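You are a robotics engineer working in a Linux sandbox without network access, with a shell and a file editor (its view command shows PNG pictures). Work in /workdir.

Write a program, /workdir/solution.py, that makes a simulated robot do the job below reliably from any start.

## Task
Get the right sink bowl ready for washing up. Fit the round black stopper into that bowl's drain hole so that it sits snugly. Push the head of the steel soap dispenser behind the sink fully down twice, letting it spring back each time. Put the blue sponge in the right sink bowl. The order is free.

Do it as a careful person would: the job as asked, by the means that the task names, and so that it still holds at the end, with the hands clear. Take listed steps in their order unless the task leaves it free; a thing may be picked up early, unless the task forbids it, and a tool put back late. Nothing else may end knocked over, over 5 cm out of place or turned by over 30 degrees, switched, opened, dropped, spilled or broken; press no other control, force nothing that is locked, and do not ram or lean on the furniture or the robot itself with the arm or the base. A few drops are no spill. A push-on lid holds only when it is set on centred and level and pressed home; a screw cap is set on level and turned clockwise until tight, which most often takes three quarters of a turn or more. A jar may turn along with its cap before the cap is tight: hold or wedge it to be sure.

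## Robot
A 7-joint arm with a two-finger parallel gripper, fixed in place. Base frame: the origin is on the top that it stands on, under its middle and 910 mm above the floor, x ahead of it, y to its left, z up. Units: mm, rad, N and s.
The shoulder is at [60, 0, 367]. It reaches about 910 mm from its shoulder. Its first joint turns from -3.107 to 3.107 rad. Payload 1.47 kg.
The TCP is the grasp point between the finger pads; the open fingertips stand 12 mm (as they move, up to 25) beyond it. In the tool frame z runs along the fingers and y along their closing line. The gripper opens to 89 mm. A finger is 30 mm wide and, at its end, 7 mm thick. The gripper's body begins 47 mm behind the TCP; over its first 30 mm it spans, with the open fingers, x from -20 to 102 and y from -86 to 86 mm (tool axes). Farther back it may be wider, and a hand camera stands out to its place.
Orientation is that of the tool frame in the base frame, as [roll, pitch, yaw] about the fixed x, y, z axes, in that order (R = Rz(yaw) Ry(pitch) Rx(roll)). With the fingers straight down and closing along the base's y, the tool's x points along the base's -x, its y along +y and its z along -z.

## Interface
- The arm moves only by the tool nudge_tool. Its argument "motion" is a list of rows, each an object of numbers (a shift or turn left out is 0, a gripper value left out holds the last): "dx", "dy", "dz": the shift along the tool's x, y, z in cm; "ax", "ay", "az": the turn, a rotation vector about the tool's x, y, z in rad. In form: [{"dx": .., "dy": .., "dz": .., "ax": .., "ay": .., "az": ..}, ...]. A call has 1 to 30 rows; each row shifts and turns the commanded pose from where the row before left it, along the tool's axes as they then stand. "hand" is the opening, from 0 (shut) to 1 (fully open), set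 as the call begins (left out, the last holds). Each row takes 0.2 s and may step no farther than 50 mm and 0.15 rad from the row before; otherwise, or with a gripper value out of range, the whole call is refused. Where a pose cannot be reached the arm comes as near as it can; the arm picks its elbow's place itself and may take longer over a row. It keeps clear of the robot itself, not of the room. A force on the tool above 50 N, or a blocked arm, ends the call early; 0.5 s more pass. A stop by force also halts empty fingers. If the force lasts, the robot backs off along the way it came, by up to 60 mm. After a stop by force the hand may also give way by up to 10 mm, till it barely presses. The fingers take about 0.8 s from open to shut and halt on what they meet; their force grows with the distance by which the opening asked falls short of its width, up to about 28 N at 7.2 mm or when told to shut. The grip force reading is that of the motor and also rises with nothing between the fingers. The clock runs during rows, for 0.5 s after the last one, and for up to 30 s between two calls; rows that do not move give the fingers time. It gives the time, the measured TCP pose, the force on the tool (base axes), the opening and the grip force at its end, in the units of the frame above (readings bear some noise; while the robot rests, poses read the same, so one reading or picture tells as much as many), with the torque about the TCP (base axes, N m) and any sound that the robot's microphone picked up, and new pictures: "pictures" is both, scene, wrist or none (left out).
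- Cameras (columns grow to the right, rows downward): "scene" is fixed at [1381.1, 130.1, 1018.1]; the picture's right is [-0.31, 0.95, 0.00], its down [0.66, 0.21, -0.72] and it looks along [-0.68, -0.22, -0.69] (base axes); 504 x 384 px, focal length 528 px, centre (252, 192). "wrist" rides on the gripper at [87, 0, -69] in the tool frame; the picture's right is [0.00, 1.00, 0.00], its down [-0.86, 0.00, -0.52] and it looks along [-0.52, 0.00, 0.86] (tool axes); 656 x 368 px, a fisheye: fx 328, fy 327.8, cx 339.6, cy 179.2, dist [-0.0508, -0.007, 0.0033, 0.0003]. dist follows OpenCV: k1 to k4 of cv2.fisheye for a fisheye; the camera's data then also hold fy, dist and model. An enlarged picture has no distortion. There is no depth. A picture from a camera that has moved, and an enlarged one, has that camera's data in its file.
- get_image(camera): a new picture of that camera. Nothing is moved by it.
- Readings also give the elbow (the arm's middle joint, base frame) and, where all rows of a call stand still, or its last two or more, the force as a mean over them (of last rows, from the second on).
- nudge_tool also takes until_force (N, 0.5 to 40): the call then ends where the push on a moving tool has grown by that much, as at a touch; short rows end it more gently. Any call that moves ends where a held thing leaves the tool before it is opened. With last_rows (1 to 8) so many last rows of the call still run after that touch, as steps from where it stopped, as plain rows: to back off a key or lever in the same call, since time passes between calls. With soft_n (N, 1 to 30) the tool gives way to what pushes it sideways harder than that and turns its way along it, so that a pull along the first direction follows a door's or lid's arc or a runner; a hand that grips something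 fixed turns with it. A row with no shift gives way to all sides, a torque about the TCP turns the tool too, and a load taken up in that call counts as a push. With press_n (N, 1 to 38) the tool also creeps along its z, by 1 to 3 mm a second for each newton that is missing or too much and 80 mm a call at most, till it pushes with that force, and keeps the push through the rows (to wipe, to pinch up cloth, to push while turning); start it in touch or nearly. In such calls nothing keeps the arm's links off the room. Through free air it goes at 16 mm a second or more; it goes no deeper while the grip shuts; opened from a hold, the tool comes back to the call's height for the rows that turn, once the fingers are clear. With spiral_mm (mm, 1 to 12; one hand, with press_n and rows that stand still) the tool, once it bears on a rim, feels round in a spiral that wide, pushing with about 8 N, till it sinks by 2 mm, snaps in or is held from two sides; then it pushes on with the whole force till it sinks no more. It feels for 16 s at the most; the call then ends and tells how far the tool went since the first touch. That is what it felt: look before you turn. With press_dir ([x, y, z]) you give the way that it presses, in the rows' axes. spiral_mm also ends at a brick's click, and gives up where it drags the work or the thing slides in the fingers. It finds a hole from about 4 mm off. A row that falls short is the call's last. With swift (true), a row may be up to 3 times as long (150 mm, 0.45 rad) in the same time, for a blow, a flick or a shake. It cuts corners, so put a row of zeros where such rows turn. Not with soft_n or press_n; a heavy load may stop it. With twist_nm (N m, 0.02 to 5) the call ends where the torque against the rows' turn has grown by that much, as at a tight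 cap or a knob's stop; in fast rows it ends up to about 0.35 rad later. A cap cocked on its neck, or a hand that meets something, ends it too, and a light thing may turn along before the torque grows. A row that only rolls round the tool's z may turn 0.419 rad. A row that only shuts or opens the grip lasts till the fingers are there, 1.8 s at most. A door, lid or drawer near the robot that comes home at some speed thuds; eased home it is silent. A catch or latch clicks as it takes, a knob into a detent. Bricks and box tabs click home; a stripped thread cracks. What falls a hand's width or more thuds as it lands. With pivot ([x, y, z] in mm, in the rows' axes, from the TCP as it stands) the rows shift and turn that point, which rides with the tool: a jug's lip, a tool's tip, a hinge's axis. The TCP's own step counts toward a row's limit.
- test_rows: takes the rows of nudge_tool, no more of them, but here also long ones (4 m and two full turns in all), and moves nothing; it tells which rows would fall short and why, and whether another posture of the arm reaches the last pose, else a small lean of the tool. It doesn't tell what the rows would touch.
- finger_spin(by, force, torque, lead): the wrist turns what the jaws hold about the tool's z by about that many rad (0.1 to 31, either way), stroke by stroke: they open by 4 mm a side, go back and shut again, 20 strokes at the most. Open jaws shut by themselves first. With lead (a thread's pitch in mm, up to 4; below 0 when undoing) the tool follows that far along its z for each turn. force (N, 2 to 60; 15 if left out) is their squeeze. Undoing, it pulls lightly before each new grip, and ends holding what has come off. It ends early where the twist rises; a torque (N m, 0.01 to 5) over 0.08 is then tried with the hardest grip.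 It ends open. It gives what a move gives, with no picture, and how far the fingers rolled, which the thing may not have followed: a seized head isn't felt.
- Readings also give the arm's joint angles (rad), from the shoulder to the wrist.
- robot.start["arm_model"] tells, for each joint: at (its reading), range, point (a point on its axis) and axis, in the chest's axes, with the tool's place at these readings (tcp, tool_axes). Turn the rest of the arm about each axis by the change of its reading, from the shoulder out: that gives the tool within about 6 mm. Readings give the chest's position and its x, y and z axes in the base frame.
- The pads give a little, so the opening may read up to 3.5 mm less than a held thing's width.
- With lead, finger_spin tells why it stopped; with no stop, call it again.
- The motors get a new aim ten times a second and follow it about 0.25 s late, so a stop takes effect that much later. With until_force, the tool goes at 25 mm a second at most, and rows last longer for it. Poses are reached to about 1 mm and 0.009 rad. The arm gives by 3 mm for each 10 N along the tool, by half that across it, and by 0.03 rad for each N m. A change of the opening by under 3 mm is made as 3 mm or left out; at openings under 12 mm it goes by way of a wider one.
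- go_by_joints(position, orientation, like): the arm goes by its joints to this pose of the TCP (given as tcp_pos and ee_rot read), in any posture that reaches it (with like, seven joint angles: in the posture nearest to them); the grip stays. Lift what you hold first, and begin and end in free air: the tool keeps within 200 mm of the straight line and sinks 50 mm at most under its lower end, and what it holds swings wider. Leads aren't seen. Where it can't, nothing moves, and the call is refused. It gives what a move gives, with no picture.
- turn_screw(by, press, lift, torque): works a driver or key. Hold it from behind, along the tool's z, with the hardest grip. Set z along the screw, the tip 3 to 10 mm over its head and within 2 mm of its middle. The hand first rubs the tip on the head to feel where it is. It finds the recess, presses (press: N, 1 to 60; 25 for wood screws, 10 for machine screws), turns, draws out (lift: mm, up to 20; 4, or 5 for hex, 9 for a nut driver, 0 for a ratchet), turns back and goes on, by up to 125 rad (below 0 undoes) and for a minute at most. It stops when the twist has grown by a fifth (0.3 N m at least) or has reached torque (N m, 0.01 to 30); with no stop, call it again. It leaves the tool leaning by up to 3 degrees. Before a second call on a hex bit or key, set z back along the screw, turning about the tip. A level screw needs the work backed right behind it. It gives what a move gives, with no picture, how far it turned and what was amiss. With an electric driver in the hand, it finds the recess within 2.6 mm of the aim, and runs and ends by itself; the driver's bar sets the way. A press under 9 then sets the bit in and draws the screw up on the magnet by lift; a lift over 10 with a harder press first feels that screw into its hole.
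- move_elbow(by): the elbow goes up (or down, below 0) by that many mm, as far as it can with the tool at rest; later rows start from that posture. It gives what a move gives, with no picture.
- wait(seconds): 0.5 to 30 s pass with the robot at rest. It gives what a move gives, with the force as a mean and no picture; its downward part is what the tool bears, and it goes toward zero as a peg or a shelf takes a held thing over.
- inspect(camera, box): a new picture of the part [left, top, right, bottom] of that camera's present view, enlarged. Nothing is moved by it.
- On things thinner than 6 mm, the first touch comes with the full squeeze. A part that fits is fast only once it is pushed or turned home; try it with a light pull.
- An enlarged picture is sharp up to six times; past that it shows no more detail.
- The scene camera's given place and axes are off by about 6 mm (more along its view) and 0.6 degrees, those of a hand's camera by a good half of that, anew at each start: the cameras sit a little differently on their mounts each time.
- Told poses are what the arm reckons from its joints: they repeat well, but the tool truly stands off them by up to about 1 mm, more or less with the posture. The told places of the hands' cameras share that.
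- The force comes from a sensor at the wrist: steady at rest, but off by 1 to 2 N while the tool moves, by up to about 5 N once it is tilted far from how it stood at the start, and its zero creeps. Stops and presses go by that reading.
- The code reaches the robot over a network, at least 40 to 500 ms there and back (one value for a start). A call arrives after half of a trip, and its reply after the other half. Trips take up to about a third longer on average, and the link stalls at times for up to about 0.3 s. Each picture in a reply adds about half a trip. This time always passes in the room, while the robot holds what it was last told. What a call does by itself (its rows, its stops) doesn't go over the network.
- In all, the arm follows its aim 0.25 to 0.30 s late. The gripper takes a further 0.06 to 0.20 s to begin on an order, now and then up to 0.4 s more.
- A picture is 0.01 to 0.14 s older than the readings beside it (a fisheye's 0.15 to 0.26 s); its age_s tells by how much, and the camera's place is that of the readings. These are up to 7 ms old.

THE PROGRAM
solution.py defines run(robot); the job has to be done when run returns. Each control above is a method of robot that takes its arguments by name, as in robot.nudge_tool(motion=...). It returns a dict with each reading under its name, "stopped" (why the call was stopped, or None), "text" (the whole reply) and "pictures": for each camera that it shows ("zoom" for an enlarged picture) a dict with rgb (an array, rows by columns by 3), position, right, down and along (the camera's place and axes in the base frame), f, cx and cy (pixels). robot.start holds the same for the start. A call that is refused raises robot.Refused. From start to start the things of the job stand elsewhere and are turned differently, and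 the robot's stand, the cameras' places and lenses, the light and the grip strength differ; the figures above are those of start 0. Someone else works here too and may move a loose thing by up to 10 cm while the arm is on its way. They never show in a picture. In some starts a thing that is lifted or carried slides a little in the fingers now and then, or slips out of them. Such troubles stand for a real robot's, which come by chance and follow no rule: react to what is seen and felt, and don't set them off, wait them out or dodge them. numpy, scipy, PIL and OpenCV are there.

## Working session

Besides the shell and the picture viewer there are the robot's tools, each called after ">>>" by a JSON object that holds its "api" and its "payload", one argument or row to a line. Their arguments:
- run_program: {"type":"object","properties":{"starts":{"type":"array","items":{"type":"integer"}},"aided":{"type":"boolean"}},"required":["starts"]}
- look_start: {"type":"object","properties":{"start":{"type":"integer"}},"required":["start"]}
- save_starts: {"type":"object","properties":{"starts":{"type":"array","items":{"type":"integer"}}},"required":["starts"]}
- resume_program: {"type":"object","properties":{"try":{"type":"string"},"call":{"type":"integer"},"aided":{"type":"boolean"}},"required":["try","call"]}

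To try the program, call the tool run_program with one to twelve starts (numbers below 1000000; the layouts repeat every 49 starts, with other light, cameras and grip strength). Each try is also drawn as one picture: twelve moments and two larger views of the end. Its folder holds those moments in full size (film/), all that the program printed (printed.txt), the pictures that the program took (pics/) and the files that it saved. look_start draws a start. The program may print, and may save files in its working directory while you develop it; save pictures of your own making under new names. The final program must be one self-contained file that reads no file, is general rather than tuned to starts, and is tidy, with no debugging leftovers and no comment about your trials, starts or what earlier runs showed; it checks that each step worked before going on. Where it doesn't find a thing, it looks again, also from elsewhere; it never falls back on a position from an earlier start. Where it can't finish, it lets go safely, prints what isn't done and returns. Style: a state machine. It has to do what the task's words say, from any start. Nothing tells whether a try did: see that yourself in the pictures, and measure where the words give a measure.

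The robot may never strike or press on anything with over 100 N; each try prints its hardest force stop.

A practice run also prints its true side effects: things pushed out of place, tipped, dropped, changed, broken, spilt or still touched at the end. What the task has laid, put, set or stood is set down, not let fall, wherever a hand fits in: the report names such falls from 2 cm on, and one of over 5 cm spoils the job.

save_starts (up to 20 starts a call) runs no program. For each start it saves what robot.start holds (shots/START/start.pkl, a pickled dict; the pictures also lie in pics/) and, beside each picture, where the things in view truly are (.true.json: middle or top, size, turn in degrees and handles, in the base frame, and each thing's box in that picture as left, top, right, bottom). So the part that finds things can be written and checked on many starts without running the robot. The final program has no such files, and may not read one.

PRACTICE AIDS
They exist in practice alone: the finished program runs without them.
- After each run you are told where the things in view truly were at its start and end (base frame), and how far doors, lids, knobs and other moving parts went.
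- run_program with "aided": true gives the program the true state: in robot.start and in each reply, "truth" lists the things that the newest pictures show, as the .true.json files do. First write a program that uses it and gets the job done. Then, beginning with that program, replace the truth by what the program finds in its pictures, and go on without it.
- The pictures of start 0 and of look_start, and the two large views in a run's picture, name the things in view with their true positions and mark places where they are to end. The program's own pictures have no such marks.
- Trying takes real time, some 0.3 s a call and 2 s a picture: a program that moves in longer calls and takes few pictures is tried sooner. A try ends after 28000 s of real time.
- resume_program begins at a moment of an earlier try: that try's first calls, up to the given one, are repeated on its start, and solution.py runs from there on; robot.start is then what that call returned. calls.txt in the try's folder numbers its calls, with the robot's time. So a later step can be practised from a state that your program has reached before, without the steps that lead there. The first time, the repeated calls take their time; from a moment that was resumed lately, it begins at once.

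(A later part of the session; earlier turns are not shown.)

View /tmp/a.png

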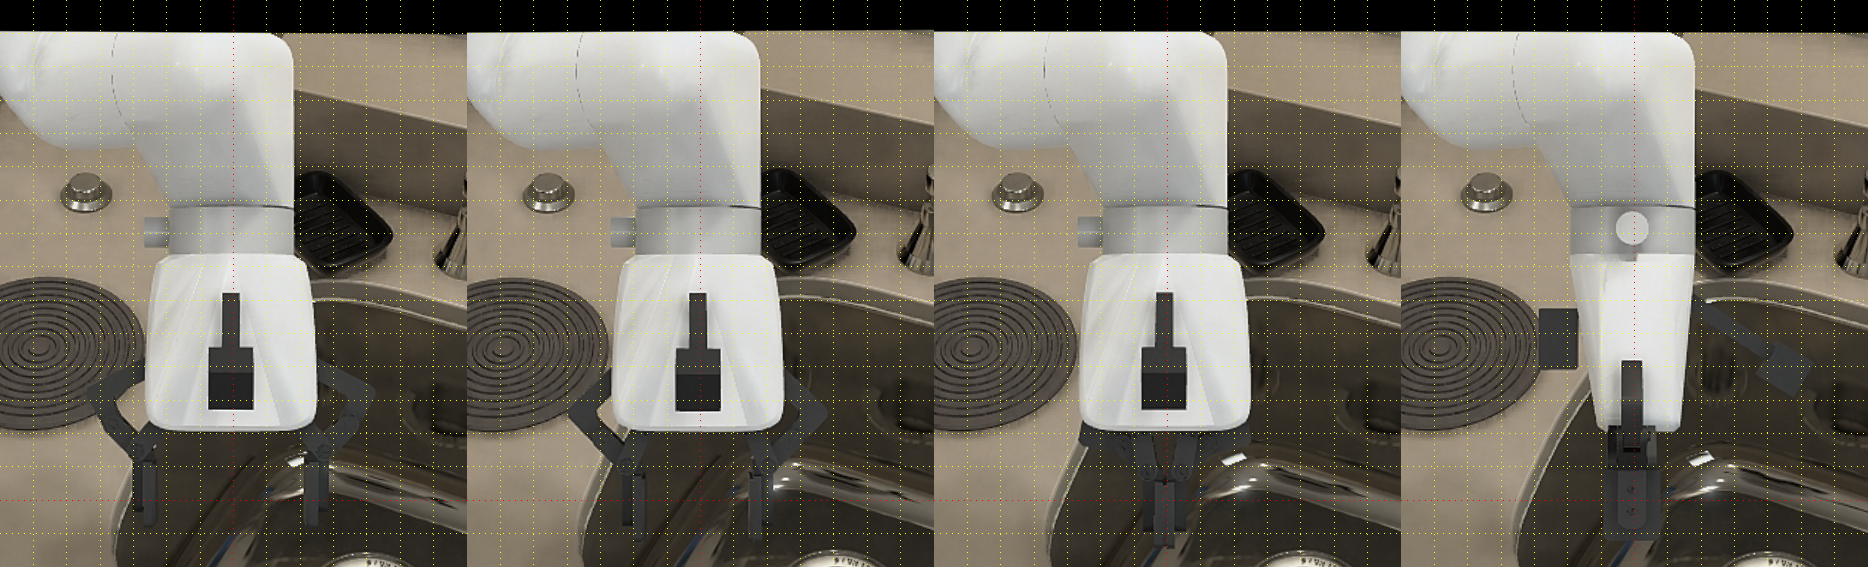

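```bash
mkdir -p /workdir/src && cd /workdir && cat > src/10_head.py <<'E'
"""Ready the right sink bowl: seat the stopper, pump the soap twice, lay the sponge in.

Units are mm, rad and N, in the robot's base frame; the counter top is z = 0.
"""
from collections import Counter, namedtuple
from itertools import product

import cv2
import numpy as np
from scipy.ndimage import gaussian_filter, gaussian_filter1d, map_coordinates, maximum_filter
from scipy.optimize import least_squares
from scipy.spatial.transform import Rotation

UP = np.array([0.0, 0.0, 1.0])

# The arm and its hand.
SHOULDER = np.array([60.0, 0.0, 367.0])
WRIST_BACK, WRIST_SIDE = 246.6, 76.0    # the wrist centre: behind the TCP, off the tool's axis
MAX_SPAN = 638.0                        # shoulder to wrist centre, a little short of stretched
MAX_TURN = 2.5                          # the hand's heading, either side of "camera outward"
FULL_GAP = 88.8
FINGER_WIDTH = 30.0
CAMERA = np.array([87.0, 0.0, -69.0])   # in the tool frame
CAMERA_SLANT = 0.545                    # between the camera's axis and the fingers

# The shapes of the things. A ring is (radius, height over the thing's reference circle).
BOWL_FLOOR, FLANGE_TOP = -224.0, -223.3
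FLANGE_RADIUS = 58.0
DRAIN_RINGS = [(43.0, 0.0)]
STOPPER_RINGS = [(44.5, 0.0), (22.0, -6.0)]     # its rim, and the cup that the fin crosses
STOPPER_HEIGHT = 17.0
FIN_DEPTH, CUP_DEPTH = 2.5, 12.7        # under the rim: the fin's top, fingertips beside the fin
SEATED_RIM = 2.8                        # the seated stopper's rim over the drain's flange
FIN_GAP = 10.7                          # the opening that straddles the fin inside the cup
PUMP_HEIGHT, PUMP_RADIUS, PUMP_STROKE = 94.0, 10.7, 14.0
PUMP_EDGE = 3.0                         # the edge of the pump's domed head lies this far down
SPONGE = np.array([106.0, 64.0, 20.0])


# ---------------------------------------------------------------- geometry

def turn(vector):
    return Rotation.from_rotvec(vector).as_matrix()


def unit(vector):
    return vector / np.linalg.norm(vector, axis=-1, keepdims=True)


def heading(angle):
    return np.stack([np.cos(angle), np.sin(angle), 0.0 * angle], -1)


def wrap(angle):
    return (angle + np.pi) % (2 * np.pi) - np.pi


def bearing(point):
    """The direction in which a point lies from the shoulder."""
    return np.arctan2(point[1] - SHOULDER[1], point[0] - SHOULDER[0])


def at_height(point, z):
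    return np.array([point[0], point[1], z], float)


def level_distance(a, b):
    return float(np.hypot(a[0] - b[0], a[1] - b[1]))


def tipping(normal):
    """The rotation vector that tips the vertical onto a unit vector."""
    axis = np.cross(UP, normal)
    size = np.linalg.norm(axis)
    return axis * np.arctan2(size, normal[2]) / max(size, 1e-9)


def outward(direction, angle):
    """The lean that swings hanging fingers by an angle towards a compass direction."""
    return np.cross(heading(direction), UP) * angle


def tip_length(gap):
    """How far the fingertips stand beyond the TCP at an opening."""
    return float(np.interp(gap, [0, 10, 40, 62, 75, 89], [24.7, 25.2, 23.7, 21.0, 17.5, 12.3]))


class Pose:
    """A tool pose: fingers down with the camera towards `yaw`, then tipped by `lean`."""

    def __init__(self, position, yaw, lean=(0.0, 0.0, 0.0)):
        self.p = np.array(position, float)
        self.yaw = bearing(self.p) + wrap(yaw - bearing(self.p))
        self.lean = np.array(lean, float)
        upright = np.stack([heading(yaw), heading(yaw - np.pi / 2), -UP], 1)
        self.R = turn(self.lean) @ upright
        self.axis = self.R[:, 2]

    @classmethod
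    def from_matrix(cls, position, matrix):
        lean = tipping(-matrix[:, 2])
        side = turn(-lean) @ matrix[:, 0]
        return cls(position, np.arctan2(side[1], side[0]), lean)

    def at(self, position):
        return Pose(position, self.yaw, self.lean)

    def moved(self, shift):
        return self.at(self.p + shift)

    def backed(self, distance):
        return self.moved(-distance * self.axis)

    def towards(self, other, share):
        return Pose(self.p + share * (other.p - self.p), self.yaw + share * (other.yaw - self.yaw),
                    self.lean + share * (other.lean - self.lean))

    def path(self, other, step, swing):
        """Evenly spaced poses from here to another pose, the last one included."""
        angle = np.hypot(other.yaw - self.yaw, 1.3 * np.linalg.norm(other.lean - self.lean))
        count = int(np.ceil(max(np.linalg.norm(other.p - self.p) / step, angle / swing, 1e-6)))
        return [self.towards(other, (i + 1) / count) for i in range(count)]

    def wrist(self):
        """The wrist centre, which the arm keeps on the shoulder's side of the tool."""
        back = self.p - WRIST_BACK * self.axis
        inward = SHOULDER - back
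        return back + WRIST_SIDE * unit(inward - (inward @ self.axis) * self.axis)

    def in_reach(self):
        return (np.linalg.norm(self.wrist() - SHOULDER) <= MAX_SPAN
                and abs(self.yaw - bearing(self.p)) <= MAX_TURN)


def viewpoint(target, distance, yaw, lean=(0.0, 0.0, 0.0), rise=0.2):
    """The pose from which the hand camera sees a point `rise` above its picture's middle."""
    pose = Pose(target, yaw, lean)
    slant = CAMERA_SLANT - rise
    return pose.moved(-pose.R @ (CAMERA + distance * np.array([-np.sin(slant), 0, np.cos(slant)])))

E
cat > src/20_room.py <<'E'

# ---------------------------------------------------------------- the room

def beads(start, end, radius):
    """Spheres (x, y, z, radius) strung along a line."""
    count = int(np.linalg.norm(np.subtract(end, start)) / max(0.7 * radius, 8.0)) + 2
    return np.c_[np.linspace(start, end, count), np.full(count, float(radius))]


def hand_spheres(gap):
    """The hand and the last link as spheres in the tool frame, less the very fingertips."""
    parts = [beads((0, 0, -120), (0, 0, -260), 42), beads(CAMERA, CAMERA, 20),
             beads(CAMERA, (40, 0, -118), 10), beads((-42, 0, -92), (-42, 0, -108), 19)]
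    for side in (-1, 1):
        finger, knuckle = side * (gap / 2 + 7), (0, side * (46 + 0.37 * gap), -68)
        root = (0, finger, tip_length(gap) - 45)
        parts += [beads((0, 26 * side, -70), (0, 22 * side, -140), 28),
                  beads(root, knuckle, 8), beads(knuckle, (0, 45 * side, -85), 8)]
        parts += [beads((x, finger, root[2]), (x, finger, root[2] + 28), 7) for x in (-8, 8)]
    return np.vstack(parts)


class Room:
    """The kitchen's fittings, laid out from the drain that the camera has found."""

    # Boxes (x0, x1, y0, y1, z0, z1), with x and y counted from the drain.
    FITTINGS = [(-900, 900, -500, -380, 0, 900),     # wall
                (-228, 900, -400, -281, 0, 98),      # ledge
                (176, 228, -258, -153, 0, 77),       # tap: knob
                (176, 228, -258, -200, 0, 105),      # tap: body
                (195, 209, -172, -157, 0, 172),      # tap: lever
                (186, 218, -246, -212, 0, 425),      # tap: riser
                (184, 220, -246, 12, 330, 425),      # tap: arch
                (184, 220, -28, 12, 220, 425),       # tap: spout
                (-196, -63, -274, -150, 0, 22),      # soap dish
                (-370, -322, -204, -154, 0, 22),     # disposer button
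                (-900, -400, -400, 90, 0, 260)]      # dishes
    BACK_STRIP = (-120, 150, -281, -170, 0, 100)     # kept clear until the pump is found
    STAND = (-300, 205, -150, 250, 0, 112)           # the robot's own plate, in the base frame
    FRONT_EDGE, FRONT_STRIP = 322.0, 265.0

    def __init__(self, drain):
        self.drain = np.array(drain, float)
        self.origin = at_height(drain, 0.0)
        self.pump = None

    def spot(self, x, y, z):
        return self.origin + (x, y, z)

    def boxes(self):
        boxes = [np.add(box, np.repeat(self.origin, 2)) for box in self.FITTINGS] + [self.STAND]
        if self.pump is None:
            boxes.append(np.add(self.BACK_STRIP, np.repeat(self.origin, 2)))
        else:
            foot = np.repeat(at_height(self.pump, 0.0), 2)
            boxes += [foot + (-23, 23, -23, 23, 0, 25), foot + (-13, 13, -13, 13, 0, self.pump[2]),
                      foot + (0, 80, -6, 30, 70, self.pump[2])]
        return np.array(boxes, float)

    def inside_bowl(self, points):
        """The level distance from points to the right bowl's wall; negative outside it."""
        local = np.asarray(points) - self.origin
        z = local[..., 2]
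        half_x = np.interp(z, [-224, -214, -190, -25], [120, 136, 150, 175])
        corner = np.interp(z, [-224, -25], [55, 98])
        x = np.abs(local[..., 0] - 4) - half_x + corner
        y = np.abs(local[..., 1] - 29) - (half_x + 7) + corner
        beyond = np.hypot(np.maximum(x, 0), np.maximum(y, 0)) + np.minimum(np.maximum(x, y), 0)
        return corner - beyond

    def distance(self, points):
        """The distance from points to the nearest fitting."""
        wall, z = self.inside_bowl(points), points[:, 2]
        free = np.where(z > 0, np.hypot(np.maximum(wall, 0), z),
                        np.minimum(np.maximum(wall, z), z - BOWL_FLOOR))
        boxes = self.boxes()
        out = np.maximum(boxes[:, 0::2] - points[:, None], points[:, None] - boxes[:, 1::2])
        to_box = np.linalg.norm(np.maximum(out, 0), axis=2) + np.minimum(out.max(2), 0)
        return np.minimum(free, to_box.min(1))

    def clearance(self, pose, hand):
        """The least room that the hand, the wrist and the forearm have in a pose."""
        wrist = pose.wrist()
        forearm = wrist + 130 * unit(SHOULDER + 120 * UP - wrist)
        spheres = np.vstack([np.c_[hand[:, :3] @ pose.R.T + pose.p, hand[:, 3]],
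                             beads(pose.p - WRIST_BACK * pose.axis, wrist, 48),
                             beads(wrist, forearm, 48)])
        return float((self.distance(spheres[:, :3]) - spheres[:, 3]).min())

    def first_free(self, poses, gap, margin):
        """The first pose that is in reach and has the margin of room, or None."""
        hand = hand_spheres(gap)
        return next((pose for pose in poses
                     if pose.in_reach() and self.clearance(pose, hand) >= margin), None)

    def route(self, start, goal, gap):
        """Waypoints to a goal: straight if that is free, else by way of the air over the bowl."""
        hand = hand_spheres(gap)
        hub = Pose(self.spot(-40, 60, 150), (start.yaw + goal.yaw) / 2)
        leave = [[], [start.backed(70)], [start.at(at_height(start.p, max(start.p[2], 150)))],
                 [start.backed(40), start.at(hub.p)]]
        arrive = [[], [goal.backed(70)], [goal.at(at_height(goal.p, max(goal.p[2], 150)))],
                  [goal.at(hub.p), goal.backed(40)]]
        routes = sorted((a + via + b + [goal] for a, via, b in product(leave, ([], [hub]), arrive)),
                        key=len)
        wanted = min(20.0, self.clearance(start, hand) - 1, self.clearance(goal, hand) - 1)
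        best, best_room = None, -np.inf
        for route in routes:
            poses = [pose for a, b in zip([start] + route, route) for pose in a.path(b, 25, 0.2)]
            room = min(self.clearance(pose, hand) for pose in poses)
            room -= 10 * sum(not pose.in_reach() for pose in poses)
            if room >= wanted:
                return route
            if room > best_room:
                best, best_room = route, room
        return best

E
cat > src/30_vision.py <<'E'

# ---------------------------------------------------------------- vision

Disc = namedtuple("Disc", "centre normal support")
Stopper = namedtuple("Stopper", "centre normal fin")
Sponge = namedtuple("Sponge", "centre angle")


class View:
    """A picture with its camera, corrected by the camera's shift and turn on its mount."""

    def __init__(self, picture, mount=np.zeros(6)):
        left, _, right = np.linalg.svd(np.array([picture[k] for k in ("right", "down", "along")]))
        axes = left @ right
        self.origin = np.array(picture["position"], float) + axes.T @ mount[:3]
        self.axes = turn(mount[3:]).T @ axes
        self.focal = np.array([picture["f"], picture.get("fy", picture["f"])], float)
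        self.middle = np.array([picture["cx"], picture["cy"]], float)
        self.fisheye = picture["dist"] if picture.get("model") == "fisheye" else None
        self.rgb = np.asarray(picture["rgb"], np.float32)
        self.size = np.array(self.rgb.shape[1::-1])
        self.grey = gaussian_filter(self.rgb.mean(2), 0.8)
        self.shade = np.log(self.grey + 12)

    def bulge(self, angle):
        return 1 + sum(k * angle ** (2 * i + 2) for i, k in enumerate(self.fisheye))

    def pixels(self, points):
        local = (np.asarray(points, float) - self.origin) @ self.axes.T
        if self.fisheye is None:
            scale = 1 / np.maximum(local[..., 2], 1e-3)
        else:
            radius = np.maximum(np.hypot(local[..., 0], local[..., 1]), 1e-9)
            angle = np.minimum(np.arctan2(radius, local[..., 2]), 1.4)
            scale = angle * self.bulge(angle) / radius
        return self.middle + self.focal * local[..., :2] * scale[..., None]

    def sample(self, image, points):
        """The image's values where the points appear; NaN outside the picture."""
        uv = self.pixels(points) - 0.5
        return map_coordinates(image, [uv[..., 1], uv[..., 0]], order=1, cval=np.nan)

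    def box(self, point, radius):
        """The part of the picture that shows a ball, or None if its middle is not in view."""
        uv = self.pixels(point)
        if (uv < 0).any() or (uv > self.size).any():
            return None
        half = max(radius * self.focal[0] / np.linalg.norm(point - self.origin), 12)
        return [int(v) for v in np.r_[np.maximum(uv - half, 0), np.minimum(uv + half, self.size)]]


def grid(centre, half_x, half_y, step, normal=UP):
    """Points of a plane, as rows along y and columns along x."""
    x, y = np.meshgrid(np.arange(-half_x, half_x + 1e-6, step), np.arange(-half_y, half_y + 1e-6, step))
    return centre + np.stack([x, y, 0 * x], -1) @ turn(tipping(normal)).T


def ring_scores(plan, radius, signed=True, faint=0.03):
    """How well the edges of a plan view fit a circle about each pixel (radius in pixels).

    Signed circles are darker inside than outside.
    """
    dy, dx = np.gradient(gaussian_filter(plan, 0.8))
    slope = np.nan_to_num(dx + 1j * dy)
    slope /= np.hypot(np.abs(slope), faint)
    span = np.arange(-int(radius) - 3, int(radius) + 4)
    offset = span[None] + 1j * span[:, None]
    weight = np.exp(-(np.abs(offset) - radius) ** 2 / 1.3)
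    power = 1 if signed else 2
    field = slope ** power
    kernel = weight / weight.sum() * np.exp(1j * power * np.angle(offset))
    return sum(cv2.filter2D(np.float32(part(field)), -1, np.float32(part(kernel)),
                            borderType=cv2.BORDER_CONSTANT) for part in (np.real, np.imag))


def peaks(scores, points, least, count=3):
    """The best local maxima of a score map, as (score, point)."""
    tops = np.argwhere((scores == maximum_filter(scores, 15)) & (scores >= least))
    found = [(float(scores[row, column]), points[row, column]) for row, column in tops]
    return sorted(found, key=lambda peak: -peak[0])[:count]


def disc_scores(view, points, step, rings, normal=UP, faint=0.03):
    """How well each of a thing's rings fits, for the thing standing at each point of a grid."""
    return [ring_scores(view.sample(view.shade, points + height * normal), radius / step, faint=faint)
            for radius, height in rings]


def fit_disc(view, image, centre, normal, rings, slack):
    """Fit a thing's rings to the edges near them; `slack` is the tilt that is to be expected."""
    angles = np.arange(96) * 2 * np.pi / 96
    state = np.r_[centre, tipping(normal)[:2]]
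    tilt = state[3:].copy()

    def frame(values):
        return turn(np.r_[values[3:], 0.0])

    def misfits(values, rays):
        axis, misses = frame(values)[:, 2], []
        for (radius, height), ray in zip(rings, rays):
            middle = values[:3] + height * axis
            hits = view.origin + ray * ((middle - view.origin) @ axis / (ray @ axis))[:, None]
            misses.append(np.linalg.norm(hits - middle, axis=1) - radius)
        return misses

    for width in (3.0, 2.0, 1.2, 0.8):
        rays = []
        for radius, height in rings:
            radii = radius + np.arange(-width - 0.5, width + 0.55, 0.1)
            spokes = heading(angles)[:, None] * radii[:, None] + height * UP
            spokes = state[:3] + spokes @ frame(state).T
            rise = gaussian_filter1d(view.sample(image, spokes), 2.0, axis=1, order=1)
            best = np.nan_to_num(rise).argmax(1)
            seen = np.isfinite(rise).all(1) & (best > 2) & (best < len(radii) - 3)
            rays.append(spokes[np.arange(len(angles)), best][seen] - view.origin)
        if sum(len(ray) for ray in rays) < 20:
            return Disc(state[:3], frame(state)[:, 2], [0.0] * len(rings))
        state = least_squares(
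            lambda values: np.r_[np.concatenate(misfits(values, rays)) / (0.25 * width),
                                 (values[3:] - tilt) / slack],
            state, loss="cauchy", x_scale=[1, 1, 1, 0.02, 0.02]).x
    support = [float((np.abs(miss) < 0.35).sum()) / len(angles) for miss in misfits(state, rays)]
    return Disc(state[:3], frame(state)[:, 2], support)


def spot_drains(view):
    """Candidates for the drain: a black hole in a bright flange, down at a bowl's floor."""
    points = grid(np.array([600.0, -150.0, FLANGE_TOP]), 450, 400, 2.0)
    plan = view.sample(view.shade, points)
    hole, flange = ring_scores(plan, DRAIN_RINGS[0][0] / 2.0), -ring_scores(plan, 56.0 / 2.0)
    return peaks(0.6 * hole + 0.4 * flange, points, 0.4)


def measure_drain(view, guess):
    points = grid(guess, 90, 90, 1.0)
    found = peaks(disc_scores(view, points, 1.0, DRAIN_RINGS, faint=0.1)[0], points, 0.3, 1)
    if not found:
        return None
    disc = fit_disc(view, view.grey, found[0][1], UP, DRAIN_RINGS, 0.01)
    return disc if disc.support[0] > 0.6 else None


def calibrate(sightings):
    """The drain's place and the camera's mounting error, from (view, disc) of the drain."""
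    def misfits(values):
        drain, shift, twist = values[:3], values[3:6], turn(values[6:] / 1000)
        misses = [[(drain[2] - FLANGE_TOP) / 0.7], shift / (3, 3, 5), values[6:] / 5]
        for view, disc in sightings:
            local = view.axes @ (disc.centre - view.origin)
            seen = view.origin + view.axes.T @ (shift + twist @ local)
            normal = view.axes.T @ twist @ view.axes @ disc.normal
            misses += [(seen - drain) / 0.45, normal[:2] / 0.002]
        return np.concatenate(misses)

    start = np.r_[sightings[0][1].centre, np.zeros(6)]
    values = least_squares(misfits, start, loss="soft_l1").x
    return values[:3], np.r_[values[3:6], values[6:] / 1000]


def spot_stoppers(view, room):
    """Candidates for the stopper, on the counter and on the right bowl's floor."""
    counter = grid(room.spot(0, 50, STOPPER_HEIGHT), 460, 320, 2.0)
    floor = grid(room.spot(4, 29, BOWL_FLOOR + STOPPER_HEIGHT), 190, 190, 2.0)
    found = []
    for points, allowed in ((counter, room.inside_bowl(counter) < 10), (floor, room.inside_bowl(floor) > 20)):
        rim, cup = disc_scores(view, points, 2.0, STOPPER_RINGS)
        found += peaks((0.55 * rim + 0.45 * cup) * allowed, points, 0.35)
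    return sorted(found, key=lambda peak: -peak[0])


def fin_direction(view, disc):
    """The direction of the straight fin across the stopper's cup, and how clearly it shows."""
    frame = turn(tipping(disc.normal))
    angles = np.radians(np.arange(180.0))
    along, across = np.r_[-20:20.1:0.5], np.r_[-3:3.01:0.2]
    local = (heading(angles)[:, None, None] * along[:, None, None]
             + heading(angles + np.pi / 2)[:, None, None] * across[:, None])
    strips = view.sample(view.shade, disc.centre + (local - FIN_DEPTH * UP) @ frame.T)
    slope = np.nan_to_num(gaussian_filter1d(strips, 1.2, axis=2, order=1))
    slope /= np.hypot(slope, 0.015)
    scores = gaussian_filter1d((slope.mean(1) ** 2).mean(1), 1.5, mode="wrap")
    best = int(scores.argmax())
    rival = np.roll(scores, -best)[15:-15].max()
    return frame @ heading(angles[best]), float(scores[best] / max(rival, 1e-6))


def measure_rim(view, guess, normal, reach, slack):
    """The stopper's two rings, sought within `reach` of a guess."""
    points = grid(guess, 50 + reach, 50 + reach, 1.0, normal)
    rim, cup = disc_scores(view, points, 1.0, STOPPER_RINGS, normal)
    near = np.linalg.norm(points - guess, axis=2) <= reach
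    discs = [fit_disc(view, view.shade, point, normal, STOPPER_RINGS, slack)
             for _, point in peaks((rim + cup) * near, points, 0.2, 2)]
    return max(discs, key=lambda disc: sum(disc.support), default=None)


def measure_stopper(view, guess, normal=UP):
    disc = measure_rim(view, guess, normal, 25, 0.05)
    if disc is None or min(disc.support) < 0.4:
        return None
    fin, clarity = fin_direction(view, disc)
    return Stopper(disc.centre, disc.normal, fin) if clarity > 1.8 else None


def measure_pump(views, room):
    """The top of the pump's head: a small circle at the same place and height in every view."""
    best = (0.0, None)
    for height in PUMP_HEIGHT + np.arange(-6.0, 6.1, 2.0):
        points = grid(room.spot(0, -225, height - PUMP_EDGE), 150, 65, 0.5)
        scores = [ring_scores(view.sample(view.shade, points), PUMP_RADIUS / 0.5, False, 0.02)
                  for view in views]
        joint = (np.mean(scores, 0) + np.min(scores, 0)) / 2
        best = max([best] + peaks(joint, points, 0.0, 1), key=lambda peak: peak[0])
    return best[1] + PUMP_EDGE * UP if best[0] > 0.25 else None


def blueness(view):
    """How blue each pixel is, from about 0 for grey things to about 0.5 for the sponge."""
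    red, _, blue = np.moveaxis(cv2.GaussianBlur(view.rgb, (0, 0), 1.0), 2, 0)
    return (blue - red) / (blue + red + 20)


def sponge_outlines(view, centre, half, step):
    """Blue patches about a point that could be the flat-lying sponge, as (misfit, Sponge)."""
    points, blue = grid(centre, half[0], half[1], step), blueness(view)
    faces = [view.sample(blue, points + side * 0.45 * SPONGE[2] * UP) > 0.16 for side in (-1, 1)]
    mask = cv2.morphologyEx(np.uint8(faces[0] & faces[1]), cv2.MORPH_OPEN,
                            cv2.getStructuringElement(cv2.MORPH_ELLIPSE, (int(10 / step) | 1,) * 2))
    found = []
    for contour in cv2.findContours(mask, cv2.RETR_EXTERNAL, cv2.CHAIN_APPROX_NONE)[0]:
        (x, y), sides, degrees = cv2.minAreaRect(contour)
        if cv2.contourArea(contour) * step ** 2 > 0.25 * SPONGE[0] * SPONGE[1]:
            angle = np.radians(degrees if sides[0] > sides[1] else degrees + 90)
            misfit = np.abs(np.sort(sides)[::-1] * step - SPONGE[:2]).max()
            found.append((float(misfit), Sponge(points[0, 0] + step * np.array([x, y, 0]), angle)))
    return sorted(found, key=lambda outline: outline[0])


def spot_sponges(view, room):
    """Candidates for the sponge, on the counter and on the right bowl's floor."""
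    counter = sponge_outlines(view, room.spot(0, 0, SPONGE[2] / 2), (400, 330), 2.0)
    floor = sponge_outlines(view, room.spot(4, 29, BOWL_FLOOR + SPONGE[2] / 2), (190, 190), 2.0)
    found = ([outline for outline in counter if room.inside_bowl(outline[1].centre) < 10]
             + [outline for outline in floor if room.inside_bowl(outline[1].centre) > 0])
    return sorted(found, key=lambda outline: outline[0])

E
cat > src/40_arm.py <<'E'

# ---------------------------------------------------------------- the arm

class Setback(Exception):
    """A step did not work; the state machine decides how to go on."""


class Arm:
    """Moves the tool to poses in the base frame, and takes pictures."""

    def __init__(self, robot):
        self.robot = robot
        self.mount = np.zeros(6)
        self.read(robot.start)
        self.aim = self.pose        # the commanded pose, from which the next rows start

    def read(self, reply):
        matrix = Rotation.from_euler("xyz", reply["ee_rot"]).as_matrix()
        self.pose = Pose.from_matrix(reply["tcp_pos"], matrix)
        self.force = np.array(reply.get("mean force", reply["contact_force"]), float)
        self.gap = reply["finger_gap"]
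        self.stop = reply["stopped"]

    def send(self, poses, **options):
        """Run one row per pose. Returns whether all of them ran."""
        rows, last = [], self.aim
        for pose in poses:
            shift = last.R.T @ (pose.p - last.p) / 10
            twist = Rotation.from_matrix(last.R.T @ pose.R).as_rotvec()
            rows.append(dict(zip(("dx", "dy", "dz", "ax", "ay", "az"), map(float, (*shift, *twist)))))
            last = pose
        self.read(self.robot.nudge_tool(motion=rows, **options))
        self.aim = self.pose if self.stop else last
        return not self.stop

    def follow(self, poses, **options):
        return all(self.send(poses[i:i + 30], **options) for i in range(0, len(poses), 30))

    def move(self, *goals, step=40.0, swing=0.13, **options):
        """Go through poses in free air and come to rest."""
        poses = [pose for a, b in zip((self.aim,) + goals, goals) for pose in a.path(b, step, swing)]
        if not self.follow(poses + [goals[-1]], **options):
            raise Setback(f"a move was cut short ({self.stop})")
        miss = np.linalg.norm(self.pose.p - self.aim.p)
        self.aim = self.pose if miss > 4 else self.aim.towards(self.pose, 0.4)
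        if miss > 10:
            raise Setback("a move fell short")

    def settle(self, goal):
        """Repeat a move until the tool stands within a millimetre of its goal."""
        for _ in range(4):
            self.move(goal, step=20.0)
            if np.linalg.norm(self.pose.p - goal.p) < 1.0:
                return

    def touch(self, goal, force, step=2.0):
        """Go towards a pose until the tool meets something. Returns whether it did."""
        return not self.follow(self.aim.path(goal, step, 0.03), until_force=force)

    def set_gap(self, gap):
        self.send([self.aim] * 3, hand=float(np.clip(gap / FULL_GAP, 0, 1)))

    def rest(self, seconds=0.5):
        """Stand still, and return the mean force on the tool."""
        self.read(self.robot.wait(seconds=seconds))
        return self.force

    def take_posture(self, pose):
        """Go to a pose with the elbow up and the wrist joints near their middles."""
        facing = bearing(pose.p)
        self.read(self.robot.go_by_joints(
            position=pose.p.tolist(), orientation=Rotation.from_matrix(pose.R).as_euler("xyz").tolist(),
            like=[float(facing), 0.0, 0.0, 1.9, 0.0, 1.3, float(facing - pose.yaw)]))
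        self.aim = self.pose

    def view(self, camera="wrist"):
        picture = self.robot.get_image(camera=camera)["pictures"][camera]
        return View(picture, self.mount) if camera == "wrist" else View(picture)

    def zoom(self, point, radius, overview=None):
        """An enlarged hand-camera picture of what lies within a radius of a point."""
        overview = overview or self.view()
        box = overview.box(point, radius)
        if box is None:
            return overview
        return View(self.robot.inspect(camera="wrist", box=box)["pictures"]["zoom"], self.mount)

E
cat > dev/h.py <<'E'
import sys, json, glob, pickle, os
src=''.join(open(f).read() for f in sorted(glob.glob('/workdir/src/*.py')))
exec(compile(src,'sol','exec'))
np.set_printoptions(suppress=True,precision=2,linewidth=170)
def P(f):
    if f.endswith('.pkl'): return pickle.load(open(f,'rb'))['pic']
    f=f[:-4] if f.endswith('.png') else f
    d=json.load(open(f+'.json')); d['rgb']=cv2.imread(f+'.png')[:,:,::-1]; return d
def TR(s):
    T={}
    for c in('scene','wrist'):
        for t in json.load(open(f'/workdir/shots/{s}/pics/000_{c}.true.json'))['things']: T[t['name']]=t
    return T
E
cat > /tmp/t.py <<'E'
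exec(open('/workdir/dev/h.py').read())
import time
S=[]
for i in range(8):
    v=View(P(f'/workdir/runs/008_start6/dr{i}_z.pkl')); d=measure_drain(v,np.array([525,-195,-223.])); S.append((v,d))
for idx in (range(8),[0,1,3],[0,4,6],[1,2,3],[1,4,5,6]):
    dr,m=calibrate([S[i] for i in idx]); print(dr,m[:3],m[3:]*1000)
dr,m=calibrate(S); room=Room(dr)
for f in('006_start6/s1','006_start6/s2','006_start6/s3','006_start6/s4','008_start6/end','008_start6/dr6'):
    v=View(P(f'/workdir/runs/{f}_z.pkl'),m); g=np.array([560,60,17.]) if '006' in f else dr+[3,3,3]
    t=time.time(); d=measure_rim(v,g,UP,25,.05); fin,c=fin_direction(v,d); print(f,d,np.degrees(np.arctan2(fin[1],fin[0])),round(c,1),round(time.time()-t,2))
V=[View(P(f'/workdir/runs/008_start6/pu{i}_z.pkl'),m) for i in range(4)]
t=time.time();print(measure_pump(V,room),measure_pump(V[:2],room),time.time()-t)
for s in range(60):
    T=TR(s); st=pickle.load(open(f'/workdir/shots/{s}/start.pkl','rb')); out=''
    D=np.array(T['disposer mouth']['top'],float); room=Room(D)
    for c in ('wrist','scene'):
        v=View(st['pictures'][c])
        out+=' |D '+' '.join('%.2f/%d'%(a,level_distance(p,D)) for a,p in spot_drains(v)[:2]).ljust(16)
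        out+='S '+' '.join('%.2f/%d'%(a,level_distance(p,T['sink stopper']['centre'])) for a,p in spot_stoppers(v,room)[:2]).ljust(16)
        out+='G '+' '.join('%d/%d'%(a,level_distance(p.centre,T['scrub sponge']['centre'])) for a,p in spot_sponges(v,room)[:2]).ljust(8)
    if s<24: print(s,out)
E
python3 /tmp/t.py
```

```text
[ 521.44 -201.05 -223.2 ] [ 1.35 -1.78  5.48] [ 0.28 -0.2   0.19]
[ 521.15 -200.84 -223.19] [ 1.17 -1.9   5.7 ] [ 0.42  0.05 -0.37]
[ 521.6  -201.12 -223.19] [ 1.38 -1.68  5.42] [ 0.08  0.49 -0.56]
[ 521.27 -200.91 -223.2 ] [ 1.06 -1.67  5.64] [ 0.81  0.02 -0.37]
[ 521.64 -201.06 -223.2 ] [ 1.38 -1.59  5.38] [ 0.44  0.35 -0.26]
006_start6/s1 Disc(centre=array([564.5 ,  54.04,  14.89]), normal=array([ 0.01, -0.01,  1.  ]), support=[0.8541666666666666, 1.0]) 28.000410936536145 3.8 0.14
006_start6/s2 Disc(centre=array([564.94,  53.92,  17.41]), normal=array([ 0.01, -0.  ,  1.  ]), support=[0.6666666666666666, 0.9895833333333334]) 27.000599192129418 2.4 0.11
006_start6/s3 Disc(centre=array([563.83,  53.32,  16.72]), normal=array([ 0., -0.,  1.]), support=[0.8020833333333334, 0.9895833333333334]) 26.999931934410146 5.0 0.11
006_start6/s4 Disc(centre=array([565.5 ,  54.66,  17.08]), normal=array([-0.03,  0.  ,  1.  ]), support=[0.8333333333333334, 0.2604166666666667]) 29.00872830910501 2.7 0.14
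008_start6/end Disc(centre=array([ 521.15, -203.72, -220.04]), normal=array([0., 0., 1.]), support=[0.6041666666666666, 0.8854166666666666]) 90.00014149821301 1.8 0.13
008_start6/dr6 Disc(centre=array([ 523.91, -194.83, -225.02]), normal=array([0.15, 0.22, 0.96]), support=[0.4479166666666667, 0.3333333333333333]) 5.933653479222044 1.1 0.13
[ 520.44 -426.55   98.  ] [ 520.44 -425.55   98.  ] 1.1474604606628418
0  |D 0.98/2 0.46/254 S 0.86/3 0.81/310 G 10/5     |D 0.96/23         S 0.93/18 0.64/316G 6/27    
1  |D 0.90/8 0.46/344 S 0.82/8 0.67/296 G 6/7      |D 0.94/14 0.41/164S 0.92/16 0.77/299G 14/14   
2  |D 0.89/4 0.46/305 S 0.67/324 0.51/586G 14/14    |D 0.84/10         S 0.93/6 0.59/300 G 12/17   
3  |D 0.98/5          S 0.77/375 0.76/10G 6/5      |D 0.97/19 0.52/419S 0.91/16 0.80/343G 8/15    
4  |D 0.63/1          S 0.79/2 0.60/269 G 10/10    |D 0.96/14         S 0.90/12 0.69/265G 8/15    
5  |D 0.98/5          S 0.92/1 0.76/265 G 7/1      |D 0.92/7          S 0.85/7 0.56/273 G 36/29   
6  |D 0.98/3          S 0.81/2 0.71/251 G 11/13    |D 0.98/10 0.44/458S 0.92/6 0.66/234 G 7/8     
7  |D 0.97/2          S 0.86/3 0.70/332 G 8/5      |D 0.96/8          S 0.91/8 0.72/329 G 1/11    
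8  |D 0.98/2 0.40/333 S 0.77/3 0.77/352 G 3/15     |D 0.93/12         S 0.81/12 0.53/643G 4/10    
9  |D 0.98/3          S 0.88/3 0.74/265 G 6/10     |D 0.93/20         S 0.86/19 0.62/250G 4/19    
10  |D 0.69/5 0.43/305 S 0.82/9 0.68/290 G 26/20    |D 0.99/8 0.46/262 S 0.91/8 0.58/272 G 10/16   
11  |D 0.98/2          S 0.91/2 0.76/283 G 5/1      |D 0.70/10         S 0.81/8 0.53/34  G 20/11   
12  |D 0.98/6          S 0.65/333 0.65/2 G 6/8      |D 0.97/5          S 0.87/5 0.68/349 G 7/3     
13  |D 0.99/6          S 0.87/3 0.74/283 G 4/7      |D 0.98/11 0.43/91 S 0.89/8 0.62/268 G 4/7     
14  |D 0.98/2 0.42/92  S 0.89/1 0.81/293 G 7/3      |D 0.96/20         S 0.88/14 0.50/274G 8/15    
15  |D 0.98/8          S 0.77/324 0.67/5 G 8/13     |D 0.81/2 0.41/95  S 0.94/1 0.59/150 G 10/4    
16  |D 0.81/4 0.45/283 S 0.82/1 0.61/297 G 38/26    |D 0.96/6          S 0.87/7 0.61/302 G 6/6     
17  |D 0.98/3 0.47/258 S 0.92/3 0.75/275 G 10/6     |D 0.97/16 0.42/387S 0.88/13 0.54/244G 5/15    
18  |D 0.47/434 0.41/364S 0.80/9 0.63/483 G 24/13    |D 0.97/26         S 0.93/23 0.77/305G 8/24    
19  |D 0.98/5          S 0.87/5 0.72/271 G 10/11    |D 0.94/5          S 0.91/4 0.59/267 G 7/14    
20  |D 0.97/5          S 0.87/9 0.59/341 G 4/3      |D 0.75/7          S 0.89/4 0.63/321 G 3/4     
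21  |D 0.98/1          S 0.86/3 0.76/291 G 6/7      |D 0.96/18 0.46/391S 0.94/11 0.73/261G 5/15    
22  |D 0.97/1          S 0.76/4 0.76/325 G 6/4      |D 0.89/9          S 0.90/10 0.50/428G 28/15   
23  |D 0.97/4 0.43/399 S 0.71/307 0.53/9 G 6/4      |D 0.96/15         S 0.92/10 0.72/288G 4/16    
```

```bash
cd /workdir; cat > /tmp/t.py <<'E'
exec(open('/workdir/dev/h.py').read())
m=np.array([1.35,-1.78,5.48,.00028,-.0002,.0002]); room=Room([521.4,-201,-223.2])
V=[View(P(f'/workdir/runs/008_start6/pu{i}_z.pkl'),m) for i in (0,1,2,3,9)]+[View(P(f'/workdir/runs/006_start6/p1_z.pkl'),m)]
ims=[]
for v in V:
    pts=grid(np.array([519.5,-425.5,92]),25,25,1/6)[::-1]; im=np.stack([np.nan_to_num(v.sample(v.rgb[...,c],pts)) for c in range(3)],-1).astype(np.uint8).copy()
    cv2.circle(im,(150,150),64,(255,0,0),1); ims.append(im)
cv2.imwrite('/tmp/a.png',np.hstack(ims)[:,:,::-1])
for r in (8.5,9,9.5,10,10.5,11,11.5,12):
    out=[]
    for h in range(84,99,2):
        pts=grid(np.array([519.5,-425.5,h]),25,25,.5); sc=[ring_scores(v.sample(v.shade,pts),r/.5,False,.02) for v in V]; j=(np.mean(sc,0)+np.min(sc,0))/2
        a,p=peaks(j,pts,-1,1)[0]; out.append('%.2f(%.1f,%.1f)'%(a,p[0]-519.5,p[1]+425.5))
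    print(r,*out)
E
python3 /tmp/t.py
```

```text
8.5 0.20(2.0,-3.0) 0.23(-0.5,-3.5) 0.33(2.0,-0.5) 0.31(1.5,1.0) 0.40(-1.0,1.5) 0.32(-1.0,3.0) 0.23(-1.0,1.5) 0.18(1.5,1.0)
9 0.20(2.5,-4.5) 0.27(0.0,-3.5) 0.27(2.0,-1.0) 0.30(1.0,0.0) 0.38(-1.0,1.0) 0.32(-1.0,2.5) 0.24(2.5,0.0) 0.18(-1.5,3.0)
9.5 0.21(2.5,-5.0) 0.26(1.0,-3.5) 0.26(-1.0,-3.0) 0.30(3.0,-4.0) 0.37(-1.0,0.0) 0.33(-1.0,2.0) 0.33(1.0,-0.5) 0.23(-0.5,2.5)
10 0.19(2.0,-5.0) 0.26(1.0,-3.5) 0.26(-1.0,-3.0) 0.33(2.0,-4.0) 0.36(-0.5,-0.5) 0.38(1.0,-1.5) 0.38(1.5,-0.5) 0.27(-0.5,2.0)
10.5 0.19(1.0,-6.0) 0.23(1.5,-3.0) 0.26(3.0,-3.5) 0.33(1.5,-3.5) 0.37(1.0,0.0) 0.47(1.5,-1.5) 0.39(1.5,0.5) 0.28(0.0,1.5)
11 0.21(1.0,-6.0) 0.24(0.5,-5.5) 0.27(0.5,-2.5) 0.31(1.0,-4.5) 0.41(2.0,-1.0) 0.48(1.5,-1.0) 0.45(1.0,1.0) 0.27(0.0,2.5)
11.5 0.21(0.5,-6.0) 0.25(0.5,-6.0) 0.28(1.0,-2.5) 0.30(1.0,-4.5) 0.46(1.5,-1.5) 0.50(1.5,0.0) 0.45(0.5,1.5) 0.26(-0.5,3.0)
12 0.19(0.0,-5.5) 0.24(1.0,-6.0) 0.26(1.0,-3.5) 0.29(1.5,-2.5) 0.47(1.5,-1.5) 0.48(1.5,0.0) 0.43(0.0,1.5) 0.23(-1.0,2.5)
```

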